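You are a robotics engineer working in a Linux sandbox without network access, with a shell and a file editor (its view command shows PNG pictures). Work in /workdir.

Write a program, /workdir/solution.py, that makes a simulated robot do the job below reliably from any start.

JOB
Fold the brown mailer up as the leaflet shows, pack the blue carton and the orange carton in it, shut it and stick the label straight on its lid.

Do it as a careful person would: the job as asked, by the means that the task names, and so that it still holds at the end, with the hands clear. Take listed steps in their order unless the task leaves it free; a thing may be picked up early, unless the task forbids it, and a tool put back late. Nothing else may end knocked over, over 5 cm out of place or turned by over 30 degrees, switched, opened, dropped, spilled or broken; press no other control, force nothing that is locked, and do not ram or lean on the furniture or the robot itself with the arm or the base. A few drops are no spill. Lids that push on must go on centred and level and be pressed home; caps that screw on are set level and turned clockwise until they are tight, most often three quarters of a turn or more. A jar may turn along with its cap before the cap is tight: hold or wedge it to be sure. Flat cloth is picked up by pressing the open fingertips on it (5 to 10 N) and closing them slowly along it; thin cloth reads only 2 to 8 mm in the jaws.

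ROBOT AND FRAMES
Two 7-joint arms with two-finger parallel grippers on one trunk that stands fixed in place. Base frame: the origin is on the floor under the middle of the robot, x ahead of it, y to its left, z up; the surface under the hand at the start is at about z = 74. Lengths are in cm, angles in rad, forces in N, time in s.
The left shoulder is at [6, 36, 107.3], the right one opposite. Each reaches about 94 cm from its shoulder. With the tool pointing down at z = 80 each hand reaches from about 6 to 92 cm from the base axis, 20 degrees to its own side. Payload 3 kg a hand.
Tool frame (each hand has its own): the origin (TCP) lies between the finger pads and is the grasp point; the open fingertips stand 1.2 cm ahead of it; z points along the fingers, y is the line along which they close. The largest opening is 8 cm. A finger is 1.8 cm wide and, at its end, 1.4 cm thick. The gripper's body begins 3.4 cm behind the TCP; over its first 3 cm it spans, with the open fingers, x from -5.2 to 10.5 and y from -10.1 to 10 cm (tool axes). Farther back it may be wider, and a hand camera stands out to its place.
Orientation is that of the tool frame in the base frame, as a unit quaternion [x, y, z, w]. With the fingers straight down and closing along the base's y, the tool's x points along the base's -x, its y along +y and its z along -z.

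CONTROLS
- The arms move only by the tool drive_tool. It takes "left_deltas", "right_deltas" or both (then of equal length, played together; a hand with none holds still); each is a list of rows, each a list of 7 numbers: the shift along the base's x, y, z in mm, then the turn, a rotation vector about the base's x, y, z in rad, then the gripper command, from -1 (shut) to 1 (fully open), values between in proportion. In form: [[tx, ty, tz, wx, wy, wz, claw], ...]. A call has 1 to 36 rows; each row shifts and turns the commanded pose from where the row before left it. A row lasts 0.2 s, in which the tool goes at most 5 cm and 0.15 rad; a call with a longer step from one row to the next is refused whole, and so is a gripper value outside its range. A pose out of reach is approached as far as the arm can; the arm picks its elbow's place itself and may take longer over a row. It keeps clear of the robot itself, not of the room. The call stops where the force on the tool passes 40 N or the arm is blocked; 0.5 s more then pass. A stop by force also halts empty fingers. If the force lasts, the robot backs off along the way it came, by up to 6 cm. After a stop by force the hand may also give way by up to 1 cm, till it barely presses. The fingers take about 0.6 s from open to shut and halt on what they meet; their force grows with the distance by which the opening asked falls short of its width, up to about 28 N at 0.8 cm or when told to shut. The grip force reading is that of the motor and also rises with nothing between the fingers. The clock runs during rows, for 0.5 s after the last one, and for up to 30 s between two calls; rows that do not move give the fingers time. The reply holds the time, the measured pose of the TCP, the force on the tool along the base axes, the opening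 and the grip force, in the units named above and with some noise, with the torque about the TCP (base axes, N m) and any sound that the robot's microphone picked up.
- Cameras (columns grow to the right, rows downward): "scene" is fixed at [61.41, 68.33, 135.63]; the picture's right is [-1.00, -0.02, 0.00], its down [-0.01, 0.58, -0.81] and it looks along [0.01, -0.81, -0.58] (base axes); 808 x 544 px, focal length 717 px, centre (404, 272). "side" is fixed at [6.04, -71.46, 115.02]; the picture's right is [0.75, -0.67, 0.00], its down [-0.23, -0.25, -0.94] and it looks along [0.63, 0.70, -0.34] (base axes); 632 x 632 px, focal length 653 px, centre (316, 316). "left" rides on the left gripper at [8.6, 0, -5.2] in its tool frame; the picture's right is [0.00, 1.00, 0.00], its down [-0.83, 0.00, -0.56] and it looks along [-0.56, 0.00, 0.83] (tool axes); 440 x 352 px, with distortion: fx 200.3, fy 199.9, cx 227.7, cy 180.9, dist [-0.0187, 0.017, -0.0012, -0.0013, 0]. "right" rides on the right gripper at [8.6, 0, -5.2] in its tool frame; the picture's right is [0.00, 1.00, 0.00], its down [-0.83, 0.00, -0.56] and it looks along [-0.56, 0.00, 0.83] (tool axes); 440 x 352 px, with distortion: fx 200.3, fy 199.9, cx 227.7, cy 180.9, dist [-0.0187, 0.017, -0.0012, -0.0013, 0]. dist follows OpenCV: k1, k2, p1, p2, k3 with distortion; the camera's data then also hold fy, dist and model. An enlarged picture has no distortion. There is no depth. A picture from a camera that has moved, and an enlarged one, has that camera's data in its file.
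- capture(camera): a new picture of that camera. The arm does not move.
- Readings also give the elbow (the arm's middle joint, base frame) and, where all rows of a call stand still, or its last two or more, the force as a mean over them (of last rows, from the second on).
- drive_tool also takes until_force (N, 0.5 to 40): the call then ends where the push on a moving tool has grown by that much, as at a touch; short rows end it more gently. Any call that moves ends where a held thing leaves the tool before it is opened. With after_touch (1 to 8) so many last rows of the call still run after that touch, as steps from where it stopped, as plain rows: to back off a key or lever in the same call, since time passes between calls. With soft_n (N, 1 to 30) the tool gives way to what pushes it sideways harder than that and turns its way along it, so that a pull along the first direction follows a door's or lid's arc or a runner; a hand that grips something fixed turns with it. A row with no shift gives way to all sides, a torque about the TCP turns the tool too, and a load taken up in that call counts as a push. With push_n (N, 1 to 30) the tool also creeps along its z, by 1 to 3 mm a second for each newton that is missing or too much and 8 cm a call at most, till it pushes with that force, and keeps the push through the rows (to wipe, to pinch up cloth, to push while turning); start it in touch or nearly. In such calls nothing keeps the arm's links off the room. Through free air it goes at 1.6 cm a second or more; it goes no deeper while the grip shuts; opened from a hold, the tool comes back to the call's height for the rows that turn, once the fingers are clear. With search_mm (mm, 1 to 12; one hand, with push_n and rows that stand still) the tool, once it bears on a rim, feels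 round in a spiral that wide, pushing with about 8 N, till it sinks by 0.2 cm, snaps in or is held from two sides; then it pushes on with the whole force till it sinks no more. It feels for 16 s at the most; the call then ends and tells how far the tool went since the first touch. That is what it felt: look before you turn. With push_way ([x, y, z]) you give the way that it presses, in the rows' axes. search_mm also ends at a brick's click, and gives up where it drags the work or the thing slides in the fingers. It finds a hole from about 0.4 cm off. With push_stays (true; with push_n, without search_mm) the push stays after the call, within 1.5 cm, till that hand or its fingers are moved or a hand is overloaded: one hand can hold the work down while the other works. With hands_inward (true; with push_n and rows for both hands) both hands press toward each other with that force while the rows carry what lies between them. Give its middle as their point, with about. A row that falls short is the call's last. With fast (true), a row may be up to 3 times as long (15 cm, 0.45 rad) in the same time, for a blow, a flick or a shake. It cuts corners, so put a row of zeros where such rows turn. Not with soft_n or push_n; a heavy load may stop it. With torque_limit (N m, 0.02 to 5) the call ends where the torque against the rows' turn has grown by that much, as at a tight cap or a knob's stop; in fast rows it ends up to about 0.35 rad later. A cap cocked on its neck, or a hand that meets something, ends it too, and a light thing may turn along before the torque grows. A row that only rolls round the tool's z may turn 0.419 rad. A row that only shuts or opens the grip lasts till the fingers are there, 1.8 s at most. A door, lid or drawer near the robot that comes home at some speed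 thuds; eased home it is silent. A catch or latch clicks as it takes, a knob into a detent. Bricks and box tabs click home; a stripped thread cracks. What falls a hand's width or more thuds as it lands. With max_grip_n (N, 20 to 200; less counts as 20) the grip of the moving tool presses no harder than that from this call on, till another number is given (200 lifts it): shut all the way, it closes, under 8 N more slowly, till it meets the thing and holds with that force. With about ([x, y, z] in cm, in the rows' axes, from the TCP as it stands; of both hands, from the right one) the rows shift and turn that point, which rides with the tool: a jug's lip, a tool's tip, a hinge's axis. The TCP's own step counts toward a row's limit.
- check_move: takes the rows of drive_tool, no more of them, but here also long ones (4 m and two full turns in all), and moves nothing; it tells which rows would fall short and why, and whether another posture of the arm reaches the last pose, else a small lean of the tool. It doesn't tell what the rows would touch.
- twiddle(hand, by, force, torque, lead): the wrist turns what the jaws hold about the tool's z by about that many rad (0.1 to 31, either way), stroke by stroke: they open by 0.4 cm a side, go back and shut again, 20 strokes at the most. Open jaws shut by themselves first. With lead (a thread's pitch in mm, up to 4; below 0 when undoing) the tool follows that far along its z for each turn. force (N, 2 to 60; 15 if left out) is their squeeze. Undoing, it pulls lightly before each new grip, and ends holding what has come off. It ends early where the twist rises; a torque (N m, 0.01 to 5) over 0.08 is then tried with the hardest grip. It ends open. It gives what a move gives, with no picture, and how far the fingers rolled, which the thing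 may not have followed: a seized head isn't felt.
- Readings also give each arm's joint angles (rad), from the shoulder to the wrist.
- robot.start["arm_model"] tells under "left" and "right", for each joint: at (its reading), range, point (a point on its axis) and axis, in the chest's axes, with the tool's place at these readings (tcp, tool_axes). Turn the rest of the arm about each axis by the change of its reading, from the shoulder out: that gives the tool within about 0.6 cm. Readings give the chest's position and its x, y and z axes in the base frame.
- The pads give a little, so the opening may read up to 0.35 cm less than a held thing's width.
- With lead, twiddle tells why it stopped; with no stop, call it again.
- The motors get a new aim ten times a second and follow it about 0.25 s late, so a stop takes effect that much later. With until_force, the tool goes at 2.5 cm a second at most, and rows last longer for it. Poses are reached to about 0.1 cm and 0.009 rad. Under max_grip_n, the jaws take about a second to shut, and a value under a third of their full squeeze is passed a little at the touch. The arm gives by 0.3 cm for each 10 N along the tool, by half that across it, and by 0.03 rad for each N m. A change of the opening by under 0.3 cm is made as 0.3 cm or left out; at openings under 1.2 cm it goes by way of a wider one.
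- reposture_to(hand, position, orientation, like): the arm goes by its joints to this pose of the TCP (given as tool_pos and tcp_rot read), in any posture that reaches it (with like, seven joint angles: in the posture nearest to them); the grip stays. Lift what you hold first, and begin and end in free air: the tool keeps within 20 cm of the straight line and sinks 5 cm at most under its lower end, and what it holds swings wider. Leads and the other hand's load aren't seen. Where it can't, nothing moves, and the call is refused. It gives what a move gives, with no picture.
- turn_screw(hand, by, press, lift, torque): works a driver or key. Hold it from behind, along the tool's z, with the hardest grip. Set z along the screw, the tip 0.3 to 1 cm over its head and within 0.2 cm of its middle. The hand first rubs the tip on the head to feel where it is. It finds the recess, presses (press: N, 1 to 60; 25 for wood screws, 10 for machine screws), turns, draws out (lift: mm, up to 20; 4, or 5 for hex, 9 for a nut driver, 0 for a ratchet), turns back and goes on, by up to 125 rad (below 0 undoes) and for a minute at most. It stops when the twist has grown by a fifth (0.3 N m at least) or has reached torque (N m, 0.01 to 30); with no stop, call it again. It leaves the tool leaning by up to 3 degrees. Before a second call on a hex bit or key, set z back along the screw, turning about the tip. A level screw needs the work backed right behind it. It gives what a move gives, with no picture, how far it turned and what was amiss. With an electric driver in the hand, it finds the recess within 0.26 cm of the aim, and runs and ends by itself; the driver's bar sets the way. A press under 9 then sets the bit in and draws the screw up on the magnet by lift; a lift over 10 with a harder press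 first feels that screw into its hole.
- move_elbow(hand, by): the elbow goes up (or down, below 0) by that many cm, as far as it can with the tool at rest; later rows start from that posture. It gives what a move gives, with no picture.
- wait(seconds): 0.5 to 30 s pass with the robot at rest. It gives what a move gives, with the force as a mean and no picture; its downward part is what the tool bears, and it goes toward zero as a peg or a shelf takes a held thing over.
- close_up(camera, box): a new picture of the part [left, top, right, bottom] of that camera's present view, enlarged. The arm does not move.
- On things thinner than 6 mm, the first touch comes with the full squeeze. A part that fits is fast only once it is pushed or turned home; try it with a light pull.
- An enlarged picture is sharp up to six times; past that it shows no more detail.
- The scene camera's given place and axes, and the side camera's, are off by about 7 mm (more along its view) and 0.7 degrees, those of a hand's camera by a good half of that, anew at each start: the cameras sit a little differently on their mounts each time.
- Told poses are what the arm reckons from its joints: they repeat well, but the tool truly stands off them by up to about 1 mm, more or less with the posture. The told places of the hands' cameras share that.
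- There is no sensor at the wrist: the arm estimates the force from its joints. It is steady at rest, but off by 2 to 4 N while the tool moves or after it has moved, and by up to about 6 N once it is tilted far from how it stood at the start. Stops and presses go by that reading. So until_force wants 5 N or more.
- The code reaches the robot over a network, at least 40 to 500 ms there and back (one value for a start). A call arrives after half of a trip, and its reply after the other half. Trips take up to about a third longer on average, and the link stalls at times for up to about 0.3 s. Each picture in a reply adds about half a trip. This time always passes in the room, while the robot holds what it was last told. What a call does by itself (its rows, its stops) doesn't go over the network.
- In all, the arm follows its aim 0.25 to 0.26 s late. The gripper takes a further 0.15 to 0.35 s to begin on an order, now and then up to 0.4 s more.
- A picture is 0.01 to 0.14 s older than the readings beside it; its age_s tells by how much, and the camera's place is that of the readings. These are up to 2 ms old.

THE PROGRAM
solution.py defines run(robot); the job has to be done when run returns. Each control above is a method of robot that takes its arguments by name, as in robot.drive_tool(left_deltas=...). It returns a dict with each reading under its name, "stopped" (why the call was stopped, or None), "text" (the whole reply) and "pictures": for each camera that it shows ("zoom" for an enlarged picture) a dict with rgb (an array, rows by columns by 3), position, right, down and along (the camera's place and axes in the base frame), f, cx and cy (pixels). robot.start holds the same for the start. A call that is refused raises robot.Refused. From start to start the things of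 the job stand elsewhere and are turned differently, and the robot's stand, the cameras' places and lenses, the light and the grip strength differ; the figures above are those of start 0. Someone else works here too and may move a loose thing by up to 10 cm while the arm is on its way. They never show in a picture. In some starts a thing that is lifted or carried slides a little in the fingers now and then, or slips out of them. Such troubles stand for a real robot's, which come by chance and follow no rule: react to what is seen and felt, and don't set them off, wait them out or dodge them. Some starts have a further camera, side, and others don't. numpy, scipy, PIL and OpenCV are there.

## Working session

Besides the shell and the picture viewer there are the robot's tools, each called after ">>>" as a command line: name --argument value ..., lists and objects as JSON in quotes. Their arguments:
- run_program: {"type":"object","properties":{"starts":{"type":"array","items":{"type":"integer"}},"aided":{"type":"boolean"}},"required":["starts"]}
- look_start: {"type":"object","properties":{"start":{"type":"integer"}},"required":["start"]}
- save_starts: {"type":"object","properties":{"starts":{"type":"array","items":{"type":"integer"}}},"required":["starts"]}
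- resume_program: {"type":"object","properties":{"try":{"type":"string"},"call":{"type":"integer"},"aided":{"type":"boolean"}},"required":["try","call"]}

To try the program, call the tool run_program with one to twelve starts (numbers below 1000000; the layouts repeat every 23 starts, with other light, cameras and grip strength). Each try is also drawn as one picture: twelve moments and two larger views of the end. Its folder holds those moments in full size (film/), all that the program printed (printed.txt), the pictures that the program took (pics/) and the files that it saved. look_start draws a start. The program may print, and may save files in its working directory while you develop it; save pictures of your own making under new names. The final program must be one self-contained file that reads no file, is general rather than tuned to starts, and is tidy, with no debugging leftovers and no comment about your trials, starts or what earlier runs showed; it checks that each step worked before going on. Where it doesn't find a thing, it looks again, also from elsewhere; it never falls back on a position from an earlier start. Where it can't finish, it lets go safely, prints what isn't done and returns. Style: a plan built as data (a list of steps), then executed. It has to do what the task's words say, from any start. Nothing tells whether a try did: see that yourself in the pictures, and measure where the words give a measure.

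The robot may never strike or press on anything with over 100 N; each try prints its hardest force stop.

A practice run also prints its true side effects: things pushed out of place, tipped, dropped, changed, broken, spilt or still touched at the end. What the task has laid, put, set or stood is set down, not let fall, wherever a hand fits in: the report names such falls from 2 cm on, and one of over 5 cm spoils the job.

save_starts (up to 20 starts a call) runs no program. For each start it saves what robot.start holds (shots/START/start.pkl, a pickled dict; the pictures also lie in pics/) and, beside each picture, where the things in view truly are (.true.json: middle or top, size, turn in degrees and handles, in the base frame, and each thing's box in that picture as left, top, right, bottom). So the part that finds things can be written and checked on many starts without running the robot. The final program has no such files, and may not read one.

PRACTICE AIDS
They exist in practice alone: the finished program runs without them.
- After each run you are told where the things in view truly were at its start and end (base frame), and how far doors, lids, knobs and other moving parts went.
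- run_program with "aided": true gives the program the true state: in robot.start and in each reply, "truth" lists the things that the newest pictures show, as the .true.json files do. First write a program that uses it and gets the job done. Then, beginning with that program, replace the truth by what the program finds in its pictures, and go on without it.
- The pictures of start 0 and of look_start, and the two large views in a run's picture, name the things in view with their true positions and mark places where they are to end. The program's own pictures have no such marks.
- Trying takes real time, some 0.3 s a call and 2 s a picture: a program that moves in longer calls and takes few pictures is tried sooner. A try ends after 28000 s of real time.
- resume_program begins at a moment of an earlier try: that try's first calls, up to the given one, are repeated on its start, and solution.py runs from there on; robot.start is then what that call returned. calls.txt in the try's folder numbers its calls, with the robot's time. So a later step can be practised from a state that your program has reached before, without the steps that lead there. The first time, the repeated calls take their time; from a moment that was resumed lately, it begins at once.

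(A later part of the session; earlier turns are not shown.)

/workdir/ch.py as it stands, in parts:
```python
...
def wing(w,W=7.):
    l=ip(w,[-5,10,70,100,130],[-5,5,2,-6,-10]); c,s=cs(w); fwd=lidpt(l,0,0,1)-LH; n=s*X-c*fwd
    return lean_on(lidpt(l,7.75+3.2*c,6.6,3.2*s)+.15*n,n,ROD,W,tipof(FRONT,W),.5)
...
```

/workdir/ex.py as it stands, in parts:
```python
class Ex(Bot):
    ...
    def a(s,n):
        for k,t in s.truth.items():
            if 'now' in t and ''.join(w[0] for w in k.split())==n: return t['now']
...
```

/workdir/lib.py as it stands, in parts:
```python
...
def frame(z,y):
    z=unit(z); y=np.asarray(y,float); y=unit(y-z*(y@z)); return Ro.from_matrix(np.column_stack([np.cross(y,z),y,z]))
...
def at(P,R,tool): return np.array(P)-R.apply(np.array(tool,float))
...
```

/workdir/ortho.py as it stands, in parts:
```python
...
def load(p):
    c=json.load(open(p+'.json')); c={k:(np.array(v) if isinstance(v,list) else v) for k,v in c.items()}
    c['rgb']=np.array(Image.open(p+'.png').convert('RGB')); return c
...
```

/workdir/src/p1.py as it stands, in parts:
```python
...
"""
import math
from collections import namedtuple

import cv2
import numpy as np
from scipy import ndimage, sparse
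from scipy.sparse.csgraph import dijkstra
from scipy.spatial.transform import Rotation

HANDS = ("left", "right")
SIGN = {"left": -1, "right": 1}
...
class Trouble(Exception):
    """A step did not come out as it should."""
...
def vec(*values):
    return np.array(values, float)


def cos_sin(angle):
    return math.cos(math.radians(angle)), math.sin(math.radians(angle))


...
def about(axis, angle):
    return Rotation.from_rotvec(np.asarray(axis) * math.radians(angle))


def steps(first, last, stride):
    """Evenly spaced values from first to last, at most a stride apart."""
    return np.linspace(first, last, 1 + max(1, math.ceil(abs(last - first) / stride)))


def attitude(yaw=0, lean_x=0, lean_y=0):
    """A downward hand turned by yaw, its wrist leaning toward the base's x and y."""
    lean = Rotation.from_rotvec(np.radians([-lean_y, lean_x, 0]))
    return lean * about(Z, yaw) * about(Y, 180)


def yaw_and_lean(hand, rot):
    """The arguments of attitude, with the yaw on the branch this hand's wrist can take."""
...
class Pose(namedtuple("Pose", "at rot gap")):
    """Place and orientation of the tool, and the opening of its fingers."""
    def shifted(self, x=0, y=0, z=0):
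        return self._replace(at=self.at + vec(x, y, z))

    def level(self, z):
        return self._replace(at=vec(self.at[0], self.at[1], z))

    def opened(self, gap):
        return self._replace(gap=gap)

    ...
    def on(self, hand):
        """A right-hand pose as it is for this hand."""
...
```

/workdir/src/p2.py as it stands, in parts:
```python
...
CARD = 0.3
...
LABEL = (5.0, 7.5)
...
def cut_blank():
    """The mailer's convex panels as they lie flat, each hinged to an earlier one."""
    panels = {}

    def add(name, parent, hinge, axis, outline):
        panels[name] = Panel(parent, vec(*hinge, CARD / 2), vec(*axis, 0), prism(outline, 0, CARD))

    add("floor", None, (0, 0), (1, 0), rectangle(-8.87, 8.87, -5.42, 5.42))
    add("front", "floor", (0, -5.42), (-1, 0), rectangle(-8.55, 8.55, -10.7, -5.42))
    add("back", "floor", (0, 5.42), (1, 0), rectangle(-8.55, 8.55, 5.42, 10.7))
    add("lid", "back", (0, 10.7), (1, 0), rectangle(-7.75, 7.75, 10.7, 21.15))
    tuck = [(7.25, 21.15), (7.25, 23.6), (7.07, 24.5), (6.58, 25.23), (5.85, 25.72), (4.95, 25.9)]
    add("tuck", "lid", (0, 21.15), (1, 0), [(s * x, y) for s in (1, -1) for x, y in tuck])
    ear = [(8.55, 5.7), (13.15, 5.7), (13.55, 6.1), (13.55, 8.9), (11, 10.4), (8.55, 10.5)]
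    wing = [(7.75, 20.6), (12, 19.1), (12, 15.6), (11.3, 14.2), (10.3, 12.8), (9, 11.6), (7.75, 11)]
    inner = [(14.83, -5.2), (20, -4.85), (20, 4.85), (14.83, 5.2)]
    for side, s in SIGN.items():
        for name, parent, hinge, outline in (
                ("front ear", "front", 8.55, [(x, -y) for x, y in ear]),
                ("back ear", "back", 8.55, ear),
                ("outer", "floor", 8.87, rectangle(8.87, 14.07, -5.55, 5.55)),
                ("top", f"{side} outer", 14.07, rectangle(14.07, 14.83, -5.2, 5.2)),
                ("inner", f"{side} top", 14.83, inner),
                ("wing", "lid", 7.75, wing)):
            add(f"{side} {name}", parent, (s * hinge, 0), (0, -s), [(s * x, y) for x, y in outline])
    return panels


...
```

```bash
cd /workdir; for r in 044 052 056; do echo "### $r"; awk '/^def run\(robot\)/{p=1} p' runs/${r}_start2/solution.py; cat runs/${r}_start2/printed.txt | cut -c1-230; done
```

```text
### 044
def run(robot):
    b=Ex(robot); b.cap('side'); b.fix(); b.rep('start')
    s_fear(b,1,go=False)
    H=hold(16.5,0,att(90,20,0),press=0); b.off('left'); b.m(L=shift(b.up('left',16),-3,0,0),v=20); b.post('right',shift(H,2,0,10)); b.m(R=shift(H,0,0,2),v=20); b.land('right',H)
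    b.post('left',mir((A(24,10,17),att(0,10,0),8)))
    s_bear(b,-1); s_fear(b,-1)
    b.off('right'); b.m(L=(A(-22,-5,22),att(0),8),R=(A(22,-5,22),att(0),8)); b.cap('side'); b.cap('scene'); b.rep('ears')
    s_side(b,1,lambda:b.zoom_at('scene',b.B.P(8,0,5),14))
#1 start | fw=84 lfe=-7 rbe=84 rfe=-7 | L[-0.8 -2.3 16. ] R[-0.  -1.2  0. ] d=0.00,0.00,0.0 tilt=0
#3 70 | fw=91 lfe=-7 rbe=84 rfe=63 | L[-1.1 -1.4 15.5] R[ 2.1 -0.9 -0.2] d=0.02,0.20,1.0 tilt=1
#4 85 | fw=90 lfe=-7 rbe=84 rfe=82 | L[-1.1 -1.3 15.2] R[ 3.  -1.3  0.4] d=0.02,0.20,1.0 tilt=1
#5 100 | fw=90 lfe=-7 rbe=84 rfe=98 | L[-1.5 -1.5 15.6] R[ 3.2 -3.1  0.1] d=0.02,0.20,1.0 tilt=2
#6 145 | fw=84 lfe=-7 rbe=84 rfe=150 | L[-1.2 -1.9 16. ] R[1.  0.4 1.3] d=0.02,0.20,1.0 tilt=0
#7 over | fw=83 lfe=-7 rbe=84 rfe=149 | L[-1.2 -1.5 15.6] R[0.9 0.5 1.4] d=0.02,0.20,1.0 tilt=0
#8 rest | fw=83? lfe=-7 rbe=84 rfe=87 rlw=11 | L[-1.2 -1.3 15.3] R[ 1.2 -0.7 -0.7] d=0.02,0.20,1.0 tilt=0
   post 5.8s [ 0.34  0.2   0.    1.95  0.    1.   -1.34] [-0.13  0.21  0.42  2.48  0.59  0.48 -1.92] [20.29, -34.6, 136.61] None
   land dz=0.04 [-0.8 -2.9 14.4] None
   post 3.5s [-0.26  0.2   0.    1.95  0.    1.   -0.36] [0.22 0.16 0.01 2.34 0.29 0.6  0.1 ] [18.9, 32.99, 137.18] None
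#20 over | bw=71 fw=79 lbe=147 lfe=-7 rbe=84 rfe=87 rlw=10? | L[-0.6  0.6  1. ] R[-0.9 -3.2 15.1] d=0.00,0.00,0.0 tilt=0
#21 rest | bw=71? fw=79 lbe=86 lfe=-7 rbe=84 rfe=87 rlw=10? | L[0.2 0.9 1.8] R[-0.7 -3.  13.9] d=0.00,0.00,0.0 tilt=0
#23 70 | bw=71? fw=92 lbe=86 lfe=65 rbe=84 rfe=87 rlw=10? | L[-1.6  1.1  0.3] R[-2.2 -3.1 14.9] d=0.01,0.10,0.0 tilt=1
#24 85 | bw=71? fw=91 lbe=86 lfe=83 rbe=84 rfe=87 rlw=10? | L[-1.2  0.1 -0.2] R[-0.9 -3.3 15.2] d=0.01,0.10,0.0 tilt=1
#25 100 | bw=71? fw=91 lbe=86 lfe=97 rbe=84 rfe=87 rlw=10? | L[-2.   0.3  0. ] R[-1.2 -3.4 15.1] d=0.01,0.10,0.0 tilt=2
#26 145 | bw=71? fw=85 lbe=86 lfe=145 rbe=84 rfe=87 rlw=10? | L[-1.1  0.9  0.2] R[-2.1 -3.1 15. ] d=0.01,0.10,0.0 tilt=0
#27 over | bw=71? fw=84 lbe=86 lfe=145 rbe=84 rfe=87 rlw=10? | L[-0.8  0.9  0.3] R[-1.5 -3.4 15.3] d=0.01,0.10,0.0 tilt=0
#28 rest | bw=71? fw=84? lbe=86 lfe=85 rbe=84 rfe=87 rlw=10? | L[-1.  -0.5 -0.1] R[-1.4 -3.1 15. ] d=0.01,0.10,0.0 tilt=0
  STOP 212.9 None ['left hand out of reach, approached as far as the arm can: row 5 (row 5: joint 5, 6 at its end (1 is at the shoulder); short by 1.1 cm and 0.017 rad)']
### 052
def run(robot):
    b=Ex(robot); b.cap('scene'); b.fix(); b.g['left']=b.g['right']=0
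    b.m(L=(None,None,3),hold=3); b.rep('L open')
    q=put((-10,10,12.3),att(-90,-26,0),0,(0,0,1.2))
    b.m(L=[shift(b.here('left'),-2,0,5),shift(q,-6,-14,0),shift(q,-6,0,0),q],v=18); b.m(L=shift(q,0,-4.8,0),v=5); b.cap('scene'); b.rep('lid'); print(b.loc('left'),b.loc('right'))
    for n in(18,24,30): r=b.press('right',n,rows=10); b.rep(n); print(b.loc('right'),b.last['right_grip_width'])
    b.m(R=(None,None,.7),hold=2); b.rep('light');  print(b.last['right_grasp_force'])
    for n in(25,): r=b.press('right',n,rows=10); b.rep(n); print(b.loc('right'),b.last['right_grip_width'])
    b.off('right',0,0,.5); b.m(R=(None,None,0),hold=2); b.rep('shut')
    b.m(R=(None,None,7),hold=3); b.rep('open'); b.off('left',-5,3,0); b.off('right',0,0,8); b.rep('off'); b.cap('right'); b.rep('done')
#2 L open | bw=80 fw=88 lbe=85 lfe=84 rbe=90 rfe=90 riw=121 rlw=10 row=90 rwt=58 | L[-0.1  1.4 -0.8] R[-0.7 -1.9 13. ] d=0.00,0.00,0.0 tilt=0
#5 lid | bw=81 fw=88 lbe=85 lfe=84? llw=14 l=18 rbe=90 rfe=90 riw=119 rlw=8 row=90 rwt=60 | L[-3.8  5.   1.2] R[-2.1 -0.4 10. ] d=-0.11,-0.30,2.0 tilt=1
[-10.74   5.27  13.5 ] [ 8.48 -0.37  3.13]
#6 18 | bw=86 fw=88 lbe=85 lfe=84? llw=8 l=12 rbe=90 rfe=90 riw=117 rlw=3 row=90 rwt=63 | L[-4.5  3.8  1.2] R[-0.5 -3.4 17.6] d=-0.01,-0.40,2.0 tilt=0
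[ 8.48 -0.36  3.09] 0.94
#7 24 | bw=87 fw=88 lbe=85 lfe=84? llw=7 l=11 rbe=90 rfe=90 riw=116 rlw=2 row=90 rwt=64 | L[-3.5  3.1  0.3] R[-0.2 -5.1 21.6] d=-0.01,-0.40,2.0 tilt=0
[ 8.5  -0.31  2.56] 0.94
#8 30 | bw=87 fw=88 lbe=85 lfe=84? llw=7 l=10 rbe=90 rfe=90 riw=107 rlw=2 row=90 rwt=73 | L[-2.9  3.   0.4] R[-0.2 -7.6 29. ] d=-0.01,-0.40,2.0 tilt=0
[ 8.5  -0.3   2.39] 0.95
   SOUND heard: click, click ['stopped', 'text', 't', 'heard', 'truth', 'pictures']
#9 light | bw=88 fw=88 lbe=85 lfe=84? llw=7 l=10 rbe=90 rfe=90 riw=100 rlw=2 row=90 rwt=81 | L[-2.7  3.   0.6] R[-0.5 -6.9 27.7] d=-0.01,-0.40,2.0 tilt=0
8.2
#10 25 | bw=88 fw=88 lbe=85 lfe=84? llw=6 l=9 rbe=90 rfe=90 riw=100 rlw=2 row=90 rwt=81 | L[-2.9  2.8  0.5] R[ 0.3 -4.7 25. ] d=-0.01,-0.40,2.0 tilt=0
[ 8.52 -0.28  2.31] 0.99
#12 shut | bw=88 fw=88 lbe=85 lfe=84? llw=4 l=9 rbe=90 rfe=90 riw=100 rlw=3 row=90 rwt=81 | L[-0.7  2.5 -0.3] R[ 0.9 -2.2 14.8] d=-0.01,-0.40,3.0 tilt=0
#13 open | bw=88 fw=88 lbe=85 lfe=84? llw=2 l=7 rbe=90 rfe=90 riw=100 rlw=7 row=90 rwt=80 | L[-0.3  1.4 -0.1] R[-0.2 -1.3  1.7] d=0.08,-0.60,3.0 tilt=0
#15 off | bw=88 fw=88 lbe=85? lfe=84? l=6 rbe=90 rfe=90 riw=100 rlw=7 row=90 rwt=80 | L[-1.   0.8 -1.1] R[ 1.3 -1.2 -0.5] d=0.19,-0.41,4.0 tilt=0
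#16 done | bw=88 fw=88 lbe=85? lfe=84? l=6 rbe=90 rfe=90 riw=100 rlw=7 row=90 rwt=80 | L[-1.   0.8 -1.1] R[ 1.3 -1.2 -0.5] d=0.19,-0.41,4.0 tilt=0
### 056
def run(robot):
    b=Ex(robot); b.cap('side'); b.fix()
    b.off('left',-6,0,5); b.post('left',mir((A(22,0,20),att(0,20),4.5))); b.m(R=b.up('right',14))
    s_side(b,-1,lambda:b.zoom_at('side',b.B.P(-8,0,5),14),False)
    b.m(R=(None,None,3),hold=3); b.off('right',3,0,10); b.m(L=mir((A(22,0,20),att(0,20),4.5))); b.see(); b.rep('end')
   post 4.1s [0.42 0.2  0.   1.95 0.   1.   0.52] [ 0.07 -0.13  0.31  2.63  0.68  0.58 -0.08] [9.5, 33.2, 139.62] None
#6 pinched | bw=90 fw=88 lbe=85 lfe=84 l=6 rfe=90 riw=100 rlw=7 row=90 rwt=79 | L[-0.2  0.5 -0.6] R[-0.5  0.2  0.4] d=0.04,-0.22,0.0 tilt=0
#9 lid back | bw=83 fw=88 lbe=85 lfe=84 llw=-10 l=-20 rfe=89 riw=100 rlw=7? row=90 rwt=79 | L[-1.5 -1.6  2.3] R[-0.9  3.2  1.8] d=0.22,0.04,-2.0 tilt=0
#10 lid rest | bw=88 fw=88 lbe=85? lfe=84 l=-8 rfe=90 riw=100 rlw=7 row=90 rwt=79 | L[-0.5  1.6 -0.4] R[-1.   1.2  0.1] d=0.04,-0.22,0.0 tilt=0
#14 rolled | bw=88 fw=88 lbe=85 lfe=84 low=-2 l=-8? rfe=90 riw=100 rlw=7? row=90 rwt=79 | L[ 0.1  1.  -0.3] R[-1.1  0.3  0.4] d=0.26,-0.18,0.0 tilt=14
#16 flat | bw=88? fw=88 lbe=85 lfe=85 liw=6 low=47 lwt=7 l=-8? rfe=90 riw=100 rlw=7? row=90 rwt=79 | L[-1.1  1.5  0.9] R[1.5 0.7 3.9] d=-0.03,-0.10,0.0 tilt=2
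#19 190 | bw=88 fw=88 lbe=90 lfe=90 liw=9 low=90 lwt=89 l=-8? rfe=90 riw=100 rlw=7? row=90 rwt=79 | L[-1.4  1.9  3.4] R[ 2.6 -0.3  2. ] d=0.04,-0.22,0.0 tilt=0
#21 rest | bw=88? fw=88 lbe=86 lfe=85 low=90? lwt=49 l=-8? rbe=90 rfe=90 riw=100 rlw=7? row=90 rwt=79 | L[-0.1  0.7 -0.8] R[ 0.5 -0.6  1.5] d=-0.06,-0.19,0.0 tilt=0
#22 150 | bw=88? fw=88 lbe=89 lfe=89 liw=3 low=82 lwt=66 l=-8? rbe=90? rfe=90 riw=100 rlw=7? row=90 rwt=79 | L[-1.   1.   0.8] R[1.  0.3 1.5] d=0.04,-0.22,0.0 tilt=0
#23 200 | bw=88? fw=88 lbe=90 lfe=90 liw=8 low=90 lwt=96 l=-8? rbe=90? rfe=90 riw=100 rlw=7? row=90 rwt=79 | L[ 0.2 -0.1  0.8] R[0.5 0.3 2.2] d=0.04,-0.22,0.0 tilt=0
     4.67 0.4
#24 240 | bw=88? fw=88 lbe=90 lfe=90 liw=49 low=90 lwt=99 l=-8? rbe=90 rfe=90 riw=100 rlw=7? row=90 rwt=79 | L[0.3 0.9 2.8] R[-1.2  0.7  2.2] d=-0.06,-0.19,0.0 tilt=0
     2.69 1.0
#25 262 | bw=88? fw=88 lbe=89 lfe=89 liw=63 low=89 lwt=97 l=-8? rbe=90 rfe=90 riw=100 rlw=7? row=90 rwt=79 | L[ 4.6 -2.8  8.4] R[-1.8  0.6  1.7] d=-0.09,-0.29,0.0 tilt=0
     2.07 12.2
#26 shut | bw=88? fw=88 lbe=89 lfe=89 liw=68 low=89 lwt=94 l=-8? rbe=90 rfe=90 riw=100 rlw=7? row=90 rwt=79 | L[7.2 0.4 6.7] R[-2.8  0.7  1.9] d=-0.09,-0.29,0.0 tilt=0
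18.5
#27 pressed | bw=88? fw=88 lbe=89 lfe=89 liw=69 low=89 lwt=93 l=-8? rbe=90 rfe=90 riw=100 rlw=7? row=90 rwt=79 | L[ 0.8 -4.  26.5] R[-2.6  1.6  1.1] d=-0.09,-0.29,0.0 tilt=0
[-8.16 -0.45  3.47]
#31 done | bw=88? fw=88 lbe=86 lfe=85 liw=41 low=51 lwt=57 l=-8? rbe=90? rfe=90 riw=100 rlw=7? row=90 rwt=79 | L[-0.3  0.6 -1.2] R[-1.1  0.6  1.8] d=-0.06,-0.19,0.0 tilt=1
#35 end | bw=88 fw=88 lbe=86? lfe=85? liw=41? low=51? lwt=56 l=-8 rbe=90 rfe=90 riw=100 rlw=7 row=90 rwt=79 | L[-0.8  1.1  0. ] R[-0.3 -0.3  0.9] d=-0.06,-0.19,0.0 tilt=0
```

```bash
cd /workdir; for r in 040 058 060 064 069; do echo "### $r"; cat runs/${r}_start2/printed.txt | cut -c1-200; done
```

```text
### 040
   land dz=0.04 [-6.3 -7.6 18.2] None
#7 front | fw=134 | L[-4.9 -5.8 20.6] R[ 1.2 -7.2  1.5] d=0.01,0.10,0.0 tilt=0
#8 pressed | fw=144 lfe=-21 rfe=-21 | L[-4.7 -5.1 19.8] R[ 2.9 -3.2 14.4] d=0.02,0.20,0.0 tilt=0
#11 free | fw=84 lfe=-7 rfe=-7 | L[-1.3 -0.3 -2.3] R[ 1.3 -0.   1.1] d=0.02,0.20,0.0 tilt=0
#14 roll | fw=79 lfe=-7 low=4 lwt=2 rfe=-7 | L[-0.3  0.2  0.1] R[-2.4  0.7  0.6] d=-0.71,-0.03,0.0 tilt=18
#19 let go | fw=84 lfe=-7 rfe=-7 rlw=2 | L[-1.1  1.2  0.8] R[-1.   0.8  2.1] d=-0.13,-0.29,0.0 tilt=12
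#20 above | fw=84 lfe=-7 rfe=-7 rlw=2 | L[ 0.9  0.1 -1.1] R[-1.8  0.6  2.1] d=-0.24,-0.38,1.0 tilt=12
   land dz=0.71 [-2.   1.1 10. ] None
#24 held | bw=14 fw=84 lfe=-7 l=7 rfe=-7 rlw=17 | L[-2.   1.1 10. ] R[-1.2 -0.1 -0.1] d=-0.22,-0.18,1.0 tilt=0
#25 up | bw=84 fw=84 lfe=-7 l=8 rfe=-7 rlw=11 | L[-3.   0.4 16.4] R[-1.   1.8  1.8] d=-0.22,-0.18,1.0 tilt=0
#27 rest | bw=41 fw=84 lfe=-7 rfe=-7 rlw=6 | L[-2.8  0.4 16.4] R[-0.9 -0.   1.5] d=-0.22,-0.18,1.0 tilt=0
   land dz=0.03 [-2.3 -2.6 14.1] None
#32 held | bw=41 fw=84? lfe=-7 rfe=-7? rlw=6 | L[-2.3 -2.6 14.1] R[-1.2  0.6  1. ] d=-0.22,-0.18,1.0 tilt=0
#34 over | bw=41? fw=84? lbe=-3 lfe=-7 low=2 rbe=-2 rfe=-7 rlw=23 | L[-2.2 -2.9 16.4] R[-0.4  4.5  1.7] d=-0.15,-0.49,0.0 tilt=4
#37 rest | bw=78 fw=84 lfe=-7 rfe=-7? rlw=11 | L[-2.1 -2.6 16.3] R[-1.5 -0.1  0.6] d=-0.14,-0.39,0.0 tilt=0
#38 end | bw=78 fw=84 lfe=-7 rfe=-7? rlw=11 | L[-2.1 -2.6 16.3] R[-1.5 -0.1  0.6] d=-0.14,-0.39,0.0 tilt=0
### 058
#2 245 | bw=88 fw=88 liw=59 low=90 lwt=99 | L[5.6 1.1 4.2] R[-2.2  0.6  2. ] d=-0.03,-0.10,0.0 tilt=0
     [-7.87 -0.36  3.24] 2.41 2.3
#3 rolled 7 | bw=88 fw=88 liw=100 low=89 lwt=73 | L[-0.9 -1.1  6. ] R[-1.2 -0.5  2.2] d=-0.03,-0.10,0.0 tilt=0
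     [-8.44 -0.38  3.25] 1.31 20.3
#4 rolled 12 | bw=88 fw=88 liw=106 low=90 lwt=74 | L[-0.3  0.7  5.8] R[-1.5 -0.3  3.3] d=0.00,0.00,0.0 tilt=0
     [-8.57 -0.36  3.22] 1.21 19.9
   SOUND heard: click, click ['stopped', 'text', 't', 'heard', 'truth', 'pictures']
#5 back | bw=89 fw=88 liw=100 low=90 lwt=81 | L[1.3 0.8 2.1] R[-0.7  0.2  2.4] d=-0.03,-0.10,0.0 tilt=0
     [-8.49 -0.37  3.15] 0.94 19.9
#6 light | bw=89 fw=89 liw=100 low=90 lwt=81 | L[-0.2 -0.3  2.9] R[-0.7  0.1  2.3] d=-0.03,-0.10,0.0 tilt=0
     [-8.49 -0.37  3.15] 0.95 6.0
#7 pressed | bw=89 fw=88 liw=90 low=90 lwt=91 | L[-4.4 -2.1 22.8] R[-0.1  1.2  1.9] d=-0.03,-0.10,0.0 tilt=0
     [-8.48 -0.3   2.15] 0.95 6.8
#10 done | bw=89 fw=89 liw=89 low=90 lwt=90 | L[ 0.8  0.9 -0.4] R[1.  0.3 1.1] d=0.10,-0.03,0.0 tilt=0
     [-8.54 -0.45  9.52] 7.0 0.1
### 060
#4 carried | bw=89 fw=89 lfe=89 liw=89 low=90? lwt=90 l=-8 rbe=90 riw=100 rlw=7 row=90 rwt=79 | L[-0.2  0.1  0.9] R[ 0.7 -0.9  0.9] d=0.10,-0.00,0.0 tilt=1
   post 2.0s [0.41 0.2  0.   1.95 0.   1.   0.41] [ 0.59 -0.04 -0.18  2.43 -0.02  0.75  0.42] [12.5, -33.5, 139.2] None
blue carton 4.56 19.9
blue carton [-3.9 -0.2  1.4] 180.0
#19 packed | bw=89 fw=89 lfe=89 liw=89 low=90? lwt=90 l=-8 rbe=90? riw=100 rlw=7 row=90? rwt=79 | L[-0.6  0.4 -0.3] R[-0.4  0.2 -0.1] d=0.00,0.00,0.0 tilt=0
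orange carton 4.56 19.3
orange carton [ 2.4 -0.1  1.4] 180.0
#29 packed | bw=89 fw=89 lfe=90? liw=89? low=90? lwt=90 l=-8 rbe=90 riw=100 rlw=7 row=90 rwt=79 | L[ 0.4  0.6 -0.9] R[ 0.2 -0.5  0.3] d=0.00,0.00,0.0 tilt=0
#31 pinched | bw=89 fw=89 lfe=90 liw=89 low=90 lwt=90 l=-8? rbe=90 riw=100 rlw=7? row=90 rwt=79 | L[-1.6  1.1  0.5] R[-0.  -0.9 -0.1] d=-0.00,-0.20,0.0 tilt=0
#32 135 | bw=89 fw=89 lfe=89 liw=89? llw=123 low=90? lwt=90 l=-6 rbe=90 riw=100 rlw=7? row=90 rwt=79 | L[-3.2 -0.4  0.1] R[1.9 0.3 2. ] d=0.30,0.10,-3.0 tilt=1
#35 squeezed | bw=89 fw=89 lfe=89? liw=89 llw=150 low=90 lwt=90 l=-3 rbe=90 riw=100 rlw=7? row=90 rwt=79 | L[-4.1  1.   1.5] R[ 2.  -0.3  1.9] d=0.10,-0.10,-1.0 tilt=0
#36 wing | bw=89 fw=89 lfe=89 liw=89 llw=85 low=90 lwt=90 l=-3 rbe=90? riw=100 rlw=7? row=90 rwt=79 | L[-3.3  1.8  1.2] R[-0.4 -1.2  0.9] d=-0.00,-0.20,0.0 tilt=0
#38 free | bw=89 fw=89 lfe=89 liw=89 llw=85 low=90 lwt=90 l=-3 rbe=90? riw=100? rlw=7? row=90? rwt=79 | L[-1.4  2.2  0.6] R[-0.2  0.   0.6] d=-0.00,-0.20,0.0 tilt=0
   post 3.3s [0.2  0.2  0.   1.95 0.   1.   0.2 ] [-0.07 -0.13  0.24  2.54  0.31  0.72 -0.07] [9.8, 34.3, 139.7] None
#41 pinched | bw=89 fw=89 lfe=89 liw=89 llw=85 low=90 lwt=90 l=-3? rbe=90? riw=100 rlw=7 row=90 rwt=79 | L[-0.7  0.5 -1. ] R[-1.2 -0.  -0.1] d=-0.00,-0.20,0.0 tilt=0
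#42 135 | bw=89 fw=88 lfe=89 liw=89 llw=85? low=90 lwt=90 l=-5 rbe=90 riw=100? rlw=127 row=90? rwt=79 | L[-2.   2.1  1.4] R[ 1.5 -2.3  0.3] d=-0.30,0.10,2.0 tilt=1
#44 squeezed | bw=89? fw=89 lfe=89 liw=89 llw=85? low=90 lwt=90 l=-2 rbe=90 riw=100 rlw=152 row=90 rwt=79 | L[-0.6  0.1 -0.2] R[-0.5 -1.4  1. ] d=-0.00,-0.10,0.0 tilt=1
#45 wing | bw=89 fw=89 lfe=89 liw=89 llw=85 low=90 lwt=90 l=-2? rbe=90? riw=100 rlw=85 row=90 rwt=79 | L[-0.1 -1.2 -1.3] R[-2.6  0.7  2.1] d=-0.00,-0.20,0.0 tilt=0
#48 tuck | bw=90 fw=90 lfe=90 liw=89 llw=85 low=90 lwt=90 l=6 rbe=90? riw=100 rlw=85 row=90? rwt=79? tf=52 | L[-2.2 -6.6 -0. ] R[-0.5 14.3 27.8] d=0.10,-0.40,-1.0 tilt=3
#49 tuck rest | bw=91 fw=90 lfe=90 liw=89 llw=85 low=90 lwt=90 rbe=90? riw=100 rlw=85? row=90 rwt=79 tf=52? | L[-0.2  0.6 -1.3] R[-2.5  0.7  0.6] d=-0.00,-0.20,0.0 tilt=1
#51 free | bw=91? fw=90? lfe=90 liw=89 llw=85 low=90 lwt=90 rbe=90? riw=100 rlw=85 row=90 rwt=79 tf=28 | L[0.  0.2 0. ] R[-1.8  0.8  1. ] d=-0.00,-0.20,0.0 tilt=0
### 064
#3 over | bw=91 fw=90 llw=85 l=1 rlw=85 tf=28 | L[ 0.3  0.7 -0.2] R[-3.4 -0.5  1.1] d=0.00,0.00,0.0 tilt=0
#4 pressed | bw=90 fw=90 llw=85 l=0 rlw=85 tf=89 | L[-0.3 -0.8  2.9] R[-3.6 -0.5  1. ] d=0.00,0.00,0.0 tilt=2
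#5 rest | bw=90 fw=90 llw=85 l=-0 rlw=85 tf=47 | L[-0.5  0.7 -0.7] R[-3.9 -0.8  1.3] d=0.00,0.00,0.0 tilt=0
#6 12 | bw=91 fw=90 llw=85 l=13 rlw=85 tf=79 | L[-1.1 -0.5  2.4] R[-3.2  0.2  1. ] d=0.00,0.00,0.0 tilt=0
#7 42 | bw=91 fw=90 llw=87 l=42 rlw=87 tf=83 | L[-0.6 -3.5  3.2] R[-1.4 -0.1  0.5] d=0.00,0.00,0.0 tilt=0
#8 (50, 90) | bw=91 fw=90 llw=88 l=51 rlw=88 tf=83 | L[-2.4 -4.1  2.1] R[-0.2  1.8  2.2] d=0.10,0.10,0.0 tilt=0
#9 (58, 105) | bw=91 fw=90 llw=88 l=59 rlw=88 tf=99 | L[-0.  -4.3  3.4] R[-1.4  2.   0.7] d=0.10,0.20,0.0 tilt=0
#10 (65, 109) | bw=91 fw=90 llw=88 l=66 rlw=88 tf=103 | L[-0.5 -3.6  2.8] R[-1.1  2.3  0.6] d=0.10,0.30,-1.0 tilt=0
#13 72 | bw=91 fw=90 llw=88 l=71 rlw=88 tf=102 | L[0.8 0.1 1.1] R[-1.6  0.3  0.9] d=0.00,0.20,-1.0 tilt=0
#15 80 | bw=91 fw=89 llw=88 l=77 rlw=88 tf=100 | L[-1.6  1.8  3.1] R[-1.6 -0.2  0.4] d=0.00,0.00,-1.0 tilt=0
#16 89 | bw=91 fw=89 llw=89 l=86 rlw=89 tf=93 | L[-1.9 -1.1  5. ] R[-1.6 -0.3  0. ] d=0.00,0.00,-1.0 tilt=0
#18 off | bw=91 fw=89 llw=89 l=86 rlw=89 tf=93 | L[-0.4  0.7 -0.8] R[-2.9  1.1  0.7] d=0.00,0.00,-1.0 tilt=0
#20 down | bw=91 fw=89 llw=89 l=90 rlw=89 tf=90 | L[0.4 0.1 2.6] R[-3.   1.4  0.7] d=0.00,0.00,-1.0 tilt=0
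#21 free | bw=91 fw=89? llw=89 l=90 rlw=89 tf=89 | L[ 1.1 -0.6 -0.9] R[-2.5  1.5  0.9] d=0.00,0.00,-1.0 tilt=0
#23 later | bw=91 fw=89? llw=89 l=90 rlw=89 tf=89 | L[ 1.  -0.7 -0.7] R[-2.5  1.4  1.1] d=0.00,0.00,-1.0 tilt=0
### 069
[1.791, 0.766, -1.035, 2.215, 0.867, 0.112, -1.391]
over (array([3.08, 1.35, 9.3 ]), 0.0, 55, [80.2, 86.4], True) [0.3 1.4 2.2] [-0.4 -0.2  1.4] 90.1
.15 (array([3.07, 1.55, 8.2 ]), 0.0, 43, [79.6, 84.8], True) [0.7 1.3 2.8] [-0.7  0.1  0.9] 90.1
.6 (array([3.08, 1.15, 7.2 ]), 0.0, 23, [79.6, 82.9], True) [0.6 1.2 2.8] [-1.1 -0.1  0.9] 90.1
1 (array([3.09, 0.55, 6.3 ]), 0.0, 3, [79.3, 81.3], True) [0.2 3.  5.3] [-0.5 -0.   0.9] 91.4
pressed (array([3.09, 0.45, 6.3 ]), 0.0, 3, [79.3, 81.3], True) [0.3 2.1 5.2] [-2.7  0.3  3.7] 91.5
open (array([3.09, 0.45, 6.3 ]), 0.0, 3, [79.3, 81.3], True) [0.8 1.1 1.9] [-3.1  0.8  3.7] 91.5
back 1 (array([3.1 , 0.15, 6.  ]), 0.0, 3, [79.3, 80.7], True) [-0.4  2.5  2.3] [-2.6  0.8  3.8] 91.5
back 2 (array([ 3.1 , -0.05,  5.4 ]), 0.0, 3, [79.2, 79.6], True) [-1.5  0.9  3.1] [-3.2  0.8  3.9] 91.5
back 3.5 (array([ 3.1 , -0.05,  5.4 ]), 0.0, 3, [79.2, 79.6], True) [-0.9  1.2  1.6] [-3.3  0.9  3.8] 91.5
free (array([ 3.1 , -0.05,  5.4 ]), 0.0, 3, [79.2, 79.6], True) [-0.8  2.4  3. ] [-2.7  0.8  1.2] 91.5
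[1.97, 0.759, -0.963, 2.402, 1.021, -0.026, -1.367]
```

```bash
cd /workdir; cat > t13.py <<'E'
import numpy as np
P=np.load('v/P.npy'); P[:,0]=abs(P[:,0])
for y in (11.3,11.6,12,12.5,13,13.5,14,14.5,15,15.5,16,17,18,18.8):
    s=P[(abs(P[:,1]-y)<.12)&(P[:,0]>7.5)&(P[:,0]<12.8)&((P[:,1]>11.2))]; print(y,np.round(np.median(s[:,0]),2),len(s),end=' | ')
print()
for x in (8.2,9,10,11,11.6):
    s=P[(abs(P[:,0]-x)<.15)&(P[:,1]>18.9)&(P[:,1]<21.2)]; print(x,np.round(np.median(s[:,1]),2),len(s),end=' | ')
print()
for nm,m,ax in (('ear end',(P[:,0]>13.2)&(P[:,0]<13.9)&(abs(P[:,1])>6.5)&(abs(P[:,1])<8.5),0),('front',(P[:,1]<-10.3)&(P[:,0]>2)&(P[:,0]<8),1),('tuck side',(P[:,1]>21.7)&(P[:,1]<23.3),0),('tuck tip',(P[:,1]>25.5)&(P[:,0]<4.5),1),('flap',(P[:,0]>16)&(P[:,0]<18),1),('end',(P[:,0]>19.6)&(abs(P[:,1])<1.5),0),('tab',(P[:,0]>19.6)&(abs(abs(P[:,1])-2.9)<.5),0)):
    print(nm,np.round(np.median(abs(P[m,ax])),2),m.sum(),end=' | ')
E
python t13.py
```

```text
11.3 8.78 22 | 11.6 9.35 26 | 12 9.77 51 | 12.5 10.22 27 | 13 10.68 42 | 13.5 11.05 36 | 14 11.26 6 | 14.5 11.63 39 | 15 11.92 31 | 15.5 12.18 1 | 16 12.14 33 | 17 12.14 25 | 18 12.14 22 | 18.8 12.11 31 | 
8.2 20.49 53 | 9 20.2 41 | 10 19.8 34 | 11 19.47 38 | 11.6 19.24 53 | 
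ear end 13.56 486 | front 10.74 616 | tuck side 7.28 176 | tuck tip 25.96 409 | flap 5.04 399 | end 20.0 270 | tab 20.23 170 | 
```

```bash
cd /workdir; python - <<'E'
s=open('src/p2.py').read()
s=s.replace("wing = [(7.75, 20.6), (12, 19.1), (12, 15.6), (11.3, 14.2), (10.3, 12.8), (9, 11.6), (7.75, 11)]",
"wing = [(7.75, 20.65), (12.1, 19.05), (12.1, 15.5), (11.1, 13.6), (9.35, 11.6), (7.75, 10.8)]")
s=s.replace("inner = [(14.83, -5.2), (20, -4.85), (20, 4.85), (14.83, 5.2)]","inner = [(14.83, -5.2), (20.1, -4.85), (20.1, 4.85), (14.83, 5.2)]")
open('src/p2.py','w').write(s)
s=open('src/p1.py').read()
s=s.replace("import math\n","import math\nimport re\n").replace("from scipy import ndimage, sparse\nfrom scipy.sparse.csgraph import dijkstra\n","from scipy import ndimage\n")
open('src/p1.py','w').write(s)
E
cat > src/p5.py <<'E'

# ---------------------------------------------------------------- the arms

ROW_TIME = 0.2
ROWS_PER_CALL = 36


def shoulder(hand):
    return vec(6, -36 * SIGN[hand])


def blend(hand, first, last, share):
    """A pose on the way between two poses; the fingers take their last opening at once."""
    start, end = yaw_and_lean(hand, first.rot), yaw_and_lean(hand, last.rot)
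    return Pose(first.at + (last.at - first.at) * share,
                attitude(*(start + (end - start) * share)), last.gap)


def duration(hand, first, last, speed, spin):
    turns = [blend(hand, first, last, share).rot for share in np.linspace(0, 1, 7)]
    sharpest = max((b * a.inv()).magnitude() for a, b in zip(turns, turns[1:]))
    return max(np.linalg.norm(last.at - first.at) / speed, math.degrees(sharpest) * 6 / spin)


def row(first, last):
    shift, turn = (last.at - first.at) * 10, (last.rot * first.rot.inv()).as_rotvec()
    return [float(value) for value in (*shift, *turn, np.clip(last.gap / 4 - 1, -1, 1))]


class Arms:
    """Takes the hands through poses of the base frame and keeps the newest readings."""

    def __init__(self, robot):
        self.robot, self.reading, self.clicks = robot, robot.start, 0
        self.aim = {hand: self.pose(hand) for hand in HANDS}

    def pose(self, hand):
        return Pose(vec(*self.reading[f"{hand}_tool_pos"]),
                    Rotation.from_quat(self.reading[f"{hand}_tcp_rot"]),
                    self.reading[f"{hand}_grip_width"])

    def settle(self, hand):
        """Count the next rows from where the hand really is."""
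        self.aim[hand] = self.pose(hand).opened(self.aim[hand].gap)

    def call(self, control, **arguments):
        """Run one control; returns why it ended early, if it did."""
        try:
            self.reading = control(**arguments)
        except self.robot.Refused as refusal:
            raise Trouble(f"the robot refused: {refusal}") from None
        self.clicks += str(self.reading.get("heard")).count("click")
        if "out of reach" in self.reading["text"]:
            return "a pose is out of reach"
        return self.reading["stopped"]

    def move(self, ways, speed=22, spin=42, dwell=0, **options):
        """Take each hand through its list of poses, the hands keeping step with each other."""
        track = [{hand: self.aim[hand] for hand in ways}]
        for index in range(max(map(len, ways.values()))):
            legs = {hand: (hand, track[-1][hand], way[min(index, len(way) - 1)])
                    for hand, way in ways.items()}
            seconds = max(duration(*leg, speed, spin) for leg in legs.values())
            track += [{hand: blend(*leg, share) for hand, leg in legs.items()}
                      for share in steps(0, 1, ROW_TIME / max(seconds, 1e-3))[1:]]
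        track += track[-1:] * round(dwell / ROW_TIME)
        for first in range(0, len(track) - 1, ROWS_PER_CALL):
            part = track[first:first + ROWS_PER_CALL + 1]
            rows = {f"{hand}_deltas": [row(a[hand], b[hand]) for a, b in zip(part, part[1:])]
                    for hand in ways}
            stop = self.call(self.robot.drive_tool, **rows, **options)
            self.aim.update(part[-1])
            if stop:
                for hand in ways:
                    self.settle(hand)
                if "left the tool" not in stop:
                    raise Trouble(stop)
                rest = track[first + int(re.search(r"row (\d+)", stop)[1]):]
                self.move({hand: [poses[hand] for poses in rest] for hand in ways},
                          speed, spin, **options)
                return

    def feel(self, hand, goal, speed=1.5):
        """Move toward the goal until the hand meets something; tells whether it did."""
        try:
            self.move({hand: [goal]}, speed, until_force=6)
        except Trouble:
            return True
        return False

    def press(self, hand, force, seconds, way=-Z):
        """Push with this force, and keep pushing after the call."""
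        rows = [row(self.aim[hand], self.aim[hand])] * min(round(seconds / ROW_TIME), ROWS_PER_CALL)
        stop = self.call(self.robot.drive_tool, **{f"{hand}_deltas": rows}, push_n=force,
                         push_way=[float(part) for part in way], push_stays=True)
        self.settle(hand)
        if stop:
            raise Trouble(stop)

    def ease_off(self, hand, rise=2.5):
        """End a push by lifting the hand."""
        self.move({hand: [self.aim[hand].shifted(z=rise)]}, 10, dwell=0.2)
        self.settle(hand)

    def wait(self, seconds):
        self.call(self.robot.wait, seconds=seconds)

    def square_elbow(self, hand):
        """Bring the elbow back over the line from shoulder to hand, if it has drifted."""
        joints, aim = self.reading[f"{hand}_joint angles"], self.aim[hand]
        if abs(joints[2]) < 0.3:
            return
        out = aim.at[:2] - shoulder(hand)
        bearing = math.atan2(out[1], out[0])
        roll = bearing - math.radians(yaw_and_lean(hand, aim.rot)[0])
        like = [SIGN[hand] * bearing, 0.2, 0, 1.95, 0, 1.0, SIGN[hand] * roll]
        self.call(self.robot.reposture_to, hand=hand, position=aim.at.tolist(),
                  orientation=aim.rot.as_quat().tolist(), like=like)
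        self.settle(hand)
E
cat > src/p6.py <<'E'

# ---------------------------------------------------------------- hand poses for the folds
# All in the mailer's frame and for the right hand. A fold is 0 when flat and 90 when upright.

FLOOR_EDGE = 5.42
LID_HINGE = vec(0, 5.42, 5.43)
OUTER, INNER = -1, 1


def stance(yaw=0, out=0, back=0):
    """A downward hand, camera in front at yaw 0 and outside at 90, leaning out and back."""
    return about(Z, 90) * attitude(yaw, back, -out)


def fingertips(gap, fingers=(OUTER, INNER), thickness=1.35):
    """The corners of these fingers' end blocks, in the tool frame."""
    return np.array([(x, finger * (gap / 2 + y), z) for finger in fingers
                     for x in (-0.9, 0.9) for y in (0, thickness) for z in (-0.4, 1.2)])


def touching(point, normal, rot, gap=0, corners=None, soft=0.3):
    """The pose in which the foremost of these corners rest on a plane, near the point."""
    corners = rot.apply(fingertips(gap) if corners is None else corners)
    heights = corners @ normal
    weights = np.exp((heights.min() - heights) / soft)
    contact = weights @ corners / weights.sum()
    return Pose(point - contact + normal * (contact @ normal - heights.min()), rot, gap)


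def on_wall(end, fold, x, reach):
    """A point on the outside of the front (end -1) or back (end 1) wall, and its normal."""
    c, s = cos_sin(fold)
    normal = vec(0, end * s, -c)
    return vec(x, end * (FLOOR_EDGE + reach * c), CARD / 2 + reach * s) + normal * CARD / 2, normal


def on_lid(fold, x, reach, inward=0):
    c, s = cos_sin(fold)
    return LID_HINGE + vec(x, -reach * s - inward * c, reach * c - inward * s)


def on_card(x, y, rot):
    """Open fingertips on a panel that lies flat."""
    return touching(vec(x, y, CARD), Z, rot, 8)


HOME = Pose(vec(24, -3, 22), stance(90, out=20), 8)
SIDEWAYS = stance(-90, out=68)
ON_FLOOR = on_card(0, -0.8, stance(back=-8))
ON_FLAP = on_card(16.5, 0, stance(90, out=20))


def ramp(fold):
    """Closed fingers that raise the overhanging front wall from below."""
    lean = np.interp(fold, [40, 110], [25, 35])
    rot = stance(back=-lean)
    if fold < 90 - lean:
        depth = np.interp(fold, [0, 60], [2.2, 1.5])
        return Pose(on_wall(-1, fold, 3, 5.28)[0] - rot.apply([-0.9, 0, 1.2 - depth]), rot, 0)
    return touching(*on_wall(-1, fold, 3, np.interp(fold, [65, 110], [4.05, 4.2])), rot)


def wall_grip(x, fold=88, out=0):
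    """Fingers shut on the front wall."""
    c, s = cos_sin(fold)
    return Pose(vec(x, -FLOOR_EDGE - 4 * c, CARD / 2 + 4 * s),
                about(X, 90 - fold) * stance(90, out), 0)


def under_wing(fold):
    """Closed fingers that come from the side and raise the back wall by the lid's wing."""
    pose = touching(*on_wall(1, fold, 0, np.interp(fold, [95, 130], [11.9, 8.3])), SIDEWAYS)
    return pose.shifted(x=np.interp(fold, [60, 100, 130], [11.6, 11, 10]) - pose.at[0])


def over_back_wall(fold):
    return touching(*on_wall(1, fold, 1, 4.3), stance(90, back=25))


def on_ear(end, fold, wall):
    """A finger that sweeps the front (end -1) or back (end 1) ear inward."""
    wall = np.interp(fold, [0, 25, 75, 105, 150], [wall, 90, 88, wall + 2, wall])
    (cw, sw), (c, s) = cos_sin(wall), cos_sin(fold)
    up, inward = vec(0, end * cw, sw), vec(0, -end * sw, cw)
    along, normal = c * X + s * inward, s * X - c * inward
    if end < 0:
        rot, gap, corners = stance(0, 17, -3), 0, fingertips(0)
        height = np.interp(fold, [30, 105, 150], [1.7, 2.6, 2.2])
    else:
        rot = stance(np.interp(fold, [0, 25, 55, 85, 145], [62, 50, 33, 23, 13]),
                     np.interp(fold, [0, 25, 55, 100], [29, 24, 15, 10]),
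                     -np.interp(fold, [0, 25, 100, 145], [13, 19, 16, 18]))
        gap, corners, height = 8, fingertips(8, [OUTER]), 2.2
    point = vec(8.55, end * FLOOR_EDGE, CARD / 2) + (height + 0.7) * up + 3.6 * along
    pose = touching(point + normal * CARD / 2, normal, rot, gap, corners, 0.6)
    return pose.level(height - CARD / 2 - rot.apply(corners)[:, 2].min())


def on_flap(turn, reach, y):
    """A point on the outside of the inner wall, once that has turned so far, and its normal."""
    def heading(angle):
        c, s = cos_sin(angle)
        return vec(c, 0, s)

    outer, normal = min(turn, 90), heading(turn - 90)
    crease = vec(8.87, y, CARD / 2) + 5.2 * heading(outer) + 0.76 * heading((outer + turn) / 2)
    return crease + reach * heading(turn) + normal * CARD / 2, normal


def flap_hook(turn):
    """The outer finger under the side flap, raising it and bending it over the ears."""
    rot = stance(out=np.interp(turn, [0, 65, 110, 180], [42, 22, 18, 20]))
    gap = np.interp(turn, [30, 90], [4.5, 2.2])
    reach = np.interp(turn, [0, 90, 130, 180], [3.7, 3.8, 3.6, 3.1])
    return touching(*on_flap(turn, reach, -0.6), rot, gap, fingertips(gap, [OUTER], 0.7))


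def flap_roll(turn):
    """The inner finger rolls the inner wall down while the outer one backs the outer wall."""
    rot, gap = stance(out=np.interp(turn, [80, 120, 190, 250], [22, 14, 12, 0])), 3.0
    contact = on_flap(turn, np.interp(turn, [220, 260], [3.7, 3.05]), -0.4)
    for _ in range(6):
        pose = touching(*contact, rot, gap, fingertips(gap, [INNER]), 0.4)
        pad = (pose.at + rot.apply(fingertips(gap, [OUTER], 0.7)))[:, 0].min()
        gap = max(gap + np.interp(turn, [185, 220], [9.8, 9.1]) - pad, 4.6 if turn < 190 else 1.1)
    return pose


def astride_side(x, out, gap):
    """Fingers on both faces of a doubled side wall."""
    return Pose(vec(x, -0.4, 3.1), stance(out=out), gap)


def before_wing(lean):
    """Closed fingers that push the upright lid backward by its wing."""
    return touching(on_lid(-lean, 9.3, 7.8, CARD / 2), on_lid(-lean, 0, 0, 1) - LID_HINGE,
                    stance(90, out=26))


def on_wing(fold):
    """The front finger of a sideways hand, sweeping the wing forward."""
    lid = np.interp(fold, [-5, 10, 70, 100, 130], [-5, 5, 2, -6, -10])
    c, s = cos_sin(fold)
    normal = s * X - c * (on_lid(lid, 0, 0, 1) - LID_HINGE)
    point = on_lid(lid, 7.75 + 3.2 * c, 6.6, 3.2 * s) + normal * CARD / 2
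    return touching(point, normal, SIDEWAYS, 7, fingertips(7, [OUTER]), 0.5)


def wing_squeeze(gap):
    """Both fingers squeeze the folded wing against the lid."""
    return Pose(vec(6.1, on_lid(-6, 0, 6.6, (gap - CARD) / 2)[1], on_wing(140).at[2]), SIDEWAYS, gap)


def on_tuck(lid, fold, reach):
    """A point on the outside of the tuck flap, and its normal."""
    c, s = cos_sin(lid + fold)
    normal = vec(0, c, s)
    return on_lid(lid, 0, 10.45) + reach * vec(0, -s, c) + normal * CARD / 2, normal


def tuck_sweep(fold):
    contact = on_tuck(np.interp(fold, [-5, 10], [-5, 6]), fold, 3.1)
    pose = touching(*contact, SIDEWAYS, 7, fingertips(7, [OUTER]), 0.5)
    return pose.shifted(x=6.2 - pose.at[0])


def steer(lid, fold, lean=None):
    """The front fingertip on the tuck flap, the back one on the lid or, with lean, above it."""
    tip = on_tuck(lid, fold, 2.7)[0]
    span = on_lid(lid, 0, 5, -CARD / 2) - tip
    lean = math.degrees(math.atan2(-span[2], span[1])) if lean is None else lean
    gap, (c, s) = np.linalg.norm(span), cos_sin(lean)
    return Pose(tip + vec(-1, gap / 2 * c + 1.2 * s, 1.2 * c - gap / 2 * s), stance(90, back=lean), gap)


def lid_push(lid):
    """The back fingertip alone pushes the lid down."""
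    return Pose(on_lid(lid, -1, 5, -CARD / 2) + vec(0, -4, 1.2), stance(90), 8)


BACKSTOP = touching(vec(5.3, 5.57, 4.1), Y, about(Z, 22) * SIDEWAYS, soft=0.1)


def label_laying(share, x, hang, lean=38):
    """The label's free end touches the shut lid at share 0; at 1 it lies on it."""
    c, s = cos_sin(lean)
    top, clearance = LID_HINGE[2] + CARD / 2, 1.2 * c + 1.35 * s + 0.15
    end = LABEL[1] / 2 - 0.2
    first = vec(x, end - hang * s, top + hang * c)
    last = vec(x, end - hang + clearance / c * (1 - s), top + clearance)
    return Pose(first + (last - first) * share, about(X, lean) * stance(90), 0)


def dab(x, y):
    """Closed fingers that come from the back and side and rest on the shut lid."""
    return touching(vec(x, y, LID_HINGE[2] + CARD / 2), Z, about(Z, 35) * stance(90, out=52))
E
cat > t14.py <<'E'
import numpy as np
old={}; exec(open('lib.py').read()+open('ch.py').read(),old)
for f in('p1','p2','p5','p6'): exec(open(f'src/{f}.py').read())
def cmp(n,a,b): print(n,np.round(a.at-b[0],2),round(np.degrees((a.rot*b[1].inv()).magnitude()),1),round(a.gap-b[2],2),end=' | ')
o=type('o',(),old)
for a in(-12,30,70,140): cmp('ramp',ramp(a),old['front'](a))
for a in(26,90): cmp('rod',under_wing(a),old['rod'](a))
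for e in(-1,1):
    for a in(0,70,145): cmp('ear',on_ear(e,a,80),old['ear'](a,e,80))
for a in(0,90,190): cmp('lift',flap_hook(a),old['lift'](a))
for a in(80,150,200,240): cmp('roll',flap_roll(a),old['roll'](a))
for a in(-25,70,135): cmp('wing',on_wing(a),old['wing'](a))
cmp('sq',wing_squeeze(1.9),old['squeeze'](1.9)); cmp('tuck',tuck_sweep(40),old['tuck'](40))
cmp('steer',steer(30,85,20).on('left'),old['shift'](old['mir'](old['steer'](30,85,lean=20)),1,0,0)); cmp('steer',steer(62,110).on('left'),old['shift'](old['mir'](old['steer'](62,110)),1,0,0))
cmp('bs',BACKSTOP,old['backstop'](5.3,4.1,22)); cmp('dab',dab(3,2.5),old['dab'](2.5,3,0,35,52))
for s in(0,1): cmp('lay',label_laying(s,-3,7.7).on('left'),old['lay'](s))
cmp('grip',wall_grip(6,88,24),old['grip'](6,24,0)); cmp('pinch',wall_grip(3,85),old['pinch'](3,85,0)); cmp('hold',ON_FLAP,old['hold'](16.5,0,old['att'](90,20,0),press=0))
E
python t14.py
```

```text
ramp [0. 0. 0.] 0.0 0 | ramp [ 0.  0. -0.] 0.0 0 | ramp [ 0.    0.   -0.01] 0.0 0 | ramp [0.   0.26 0.22] 0.0 0 | rod [ 0.   -0.24 -0.11] 0.0 0 | rod [ 0.  0. -0.] 0.0 0 | ear [-0.1 -0.   0. ] 0.0 0 | ear [-0.03 -0.09  0.  ] 0.0 0 | ear [-0.27  0.17 -0.  ] 0.0 0 | ear [ 0.  0. -0.] 0.0 0 | ear [ 0.  0. -0.] 0.0 0 | ear [-0. -0.  0.] 0.0 0 | lift [ 0.14 -0.    0.15] 0.0 0.0 | lift [ 0.   -0.   -0.02] 0.0 0.0 | lift [-0.  0. -0.] 0.0 0.0 | roll [ 0. -0.  0.] 0.0 0.0 | roll [0. 0. 0.] 0.0 0.0 | roll [-0.  0.  0.] 0.0 -0.0 | roll [0. 0. 0.] 0.0 0.0 | wing [-0.  0.  0.] 0.0 0.0 | wing [0. 0. 0.] 0.0 0.0 | wing [0. 0. 0.] 0.0 0.0 | sq [0. 0. 0.] 0.0 0.0 | tuck [0. 0. 0.] 0.0 0.0 | steer [0. 0. 0.] 0.0 0.0 | steer [ 0. -0.  0.] 0.0 0.0 | bs [0. 0. 0.] 0.0 0 | dab [0. 0. 0.] 0.0 0 | lay [ 0.   -0.2  -0.02] 0.0 0 | lay [ 0.   -0.2  -0.02] 0.0 0 | grip [0. 0. 0.] 0.0 0 | pinch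 [0. 0. 0.] 0.0 0 | hold [0.06 0.   0.  ] 0.0 0 | 
```

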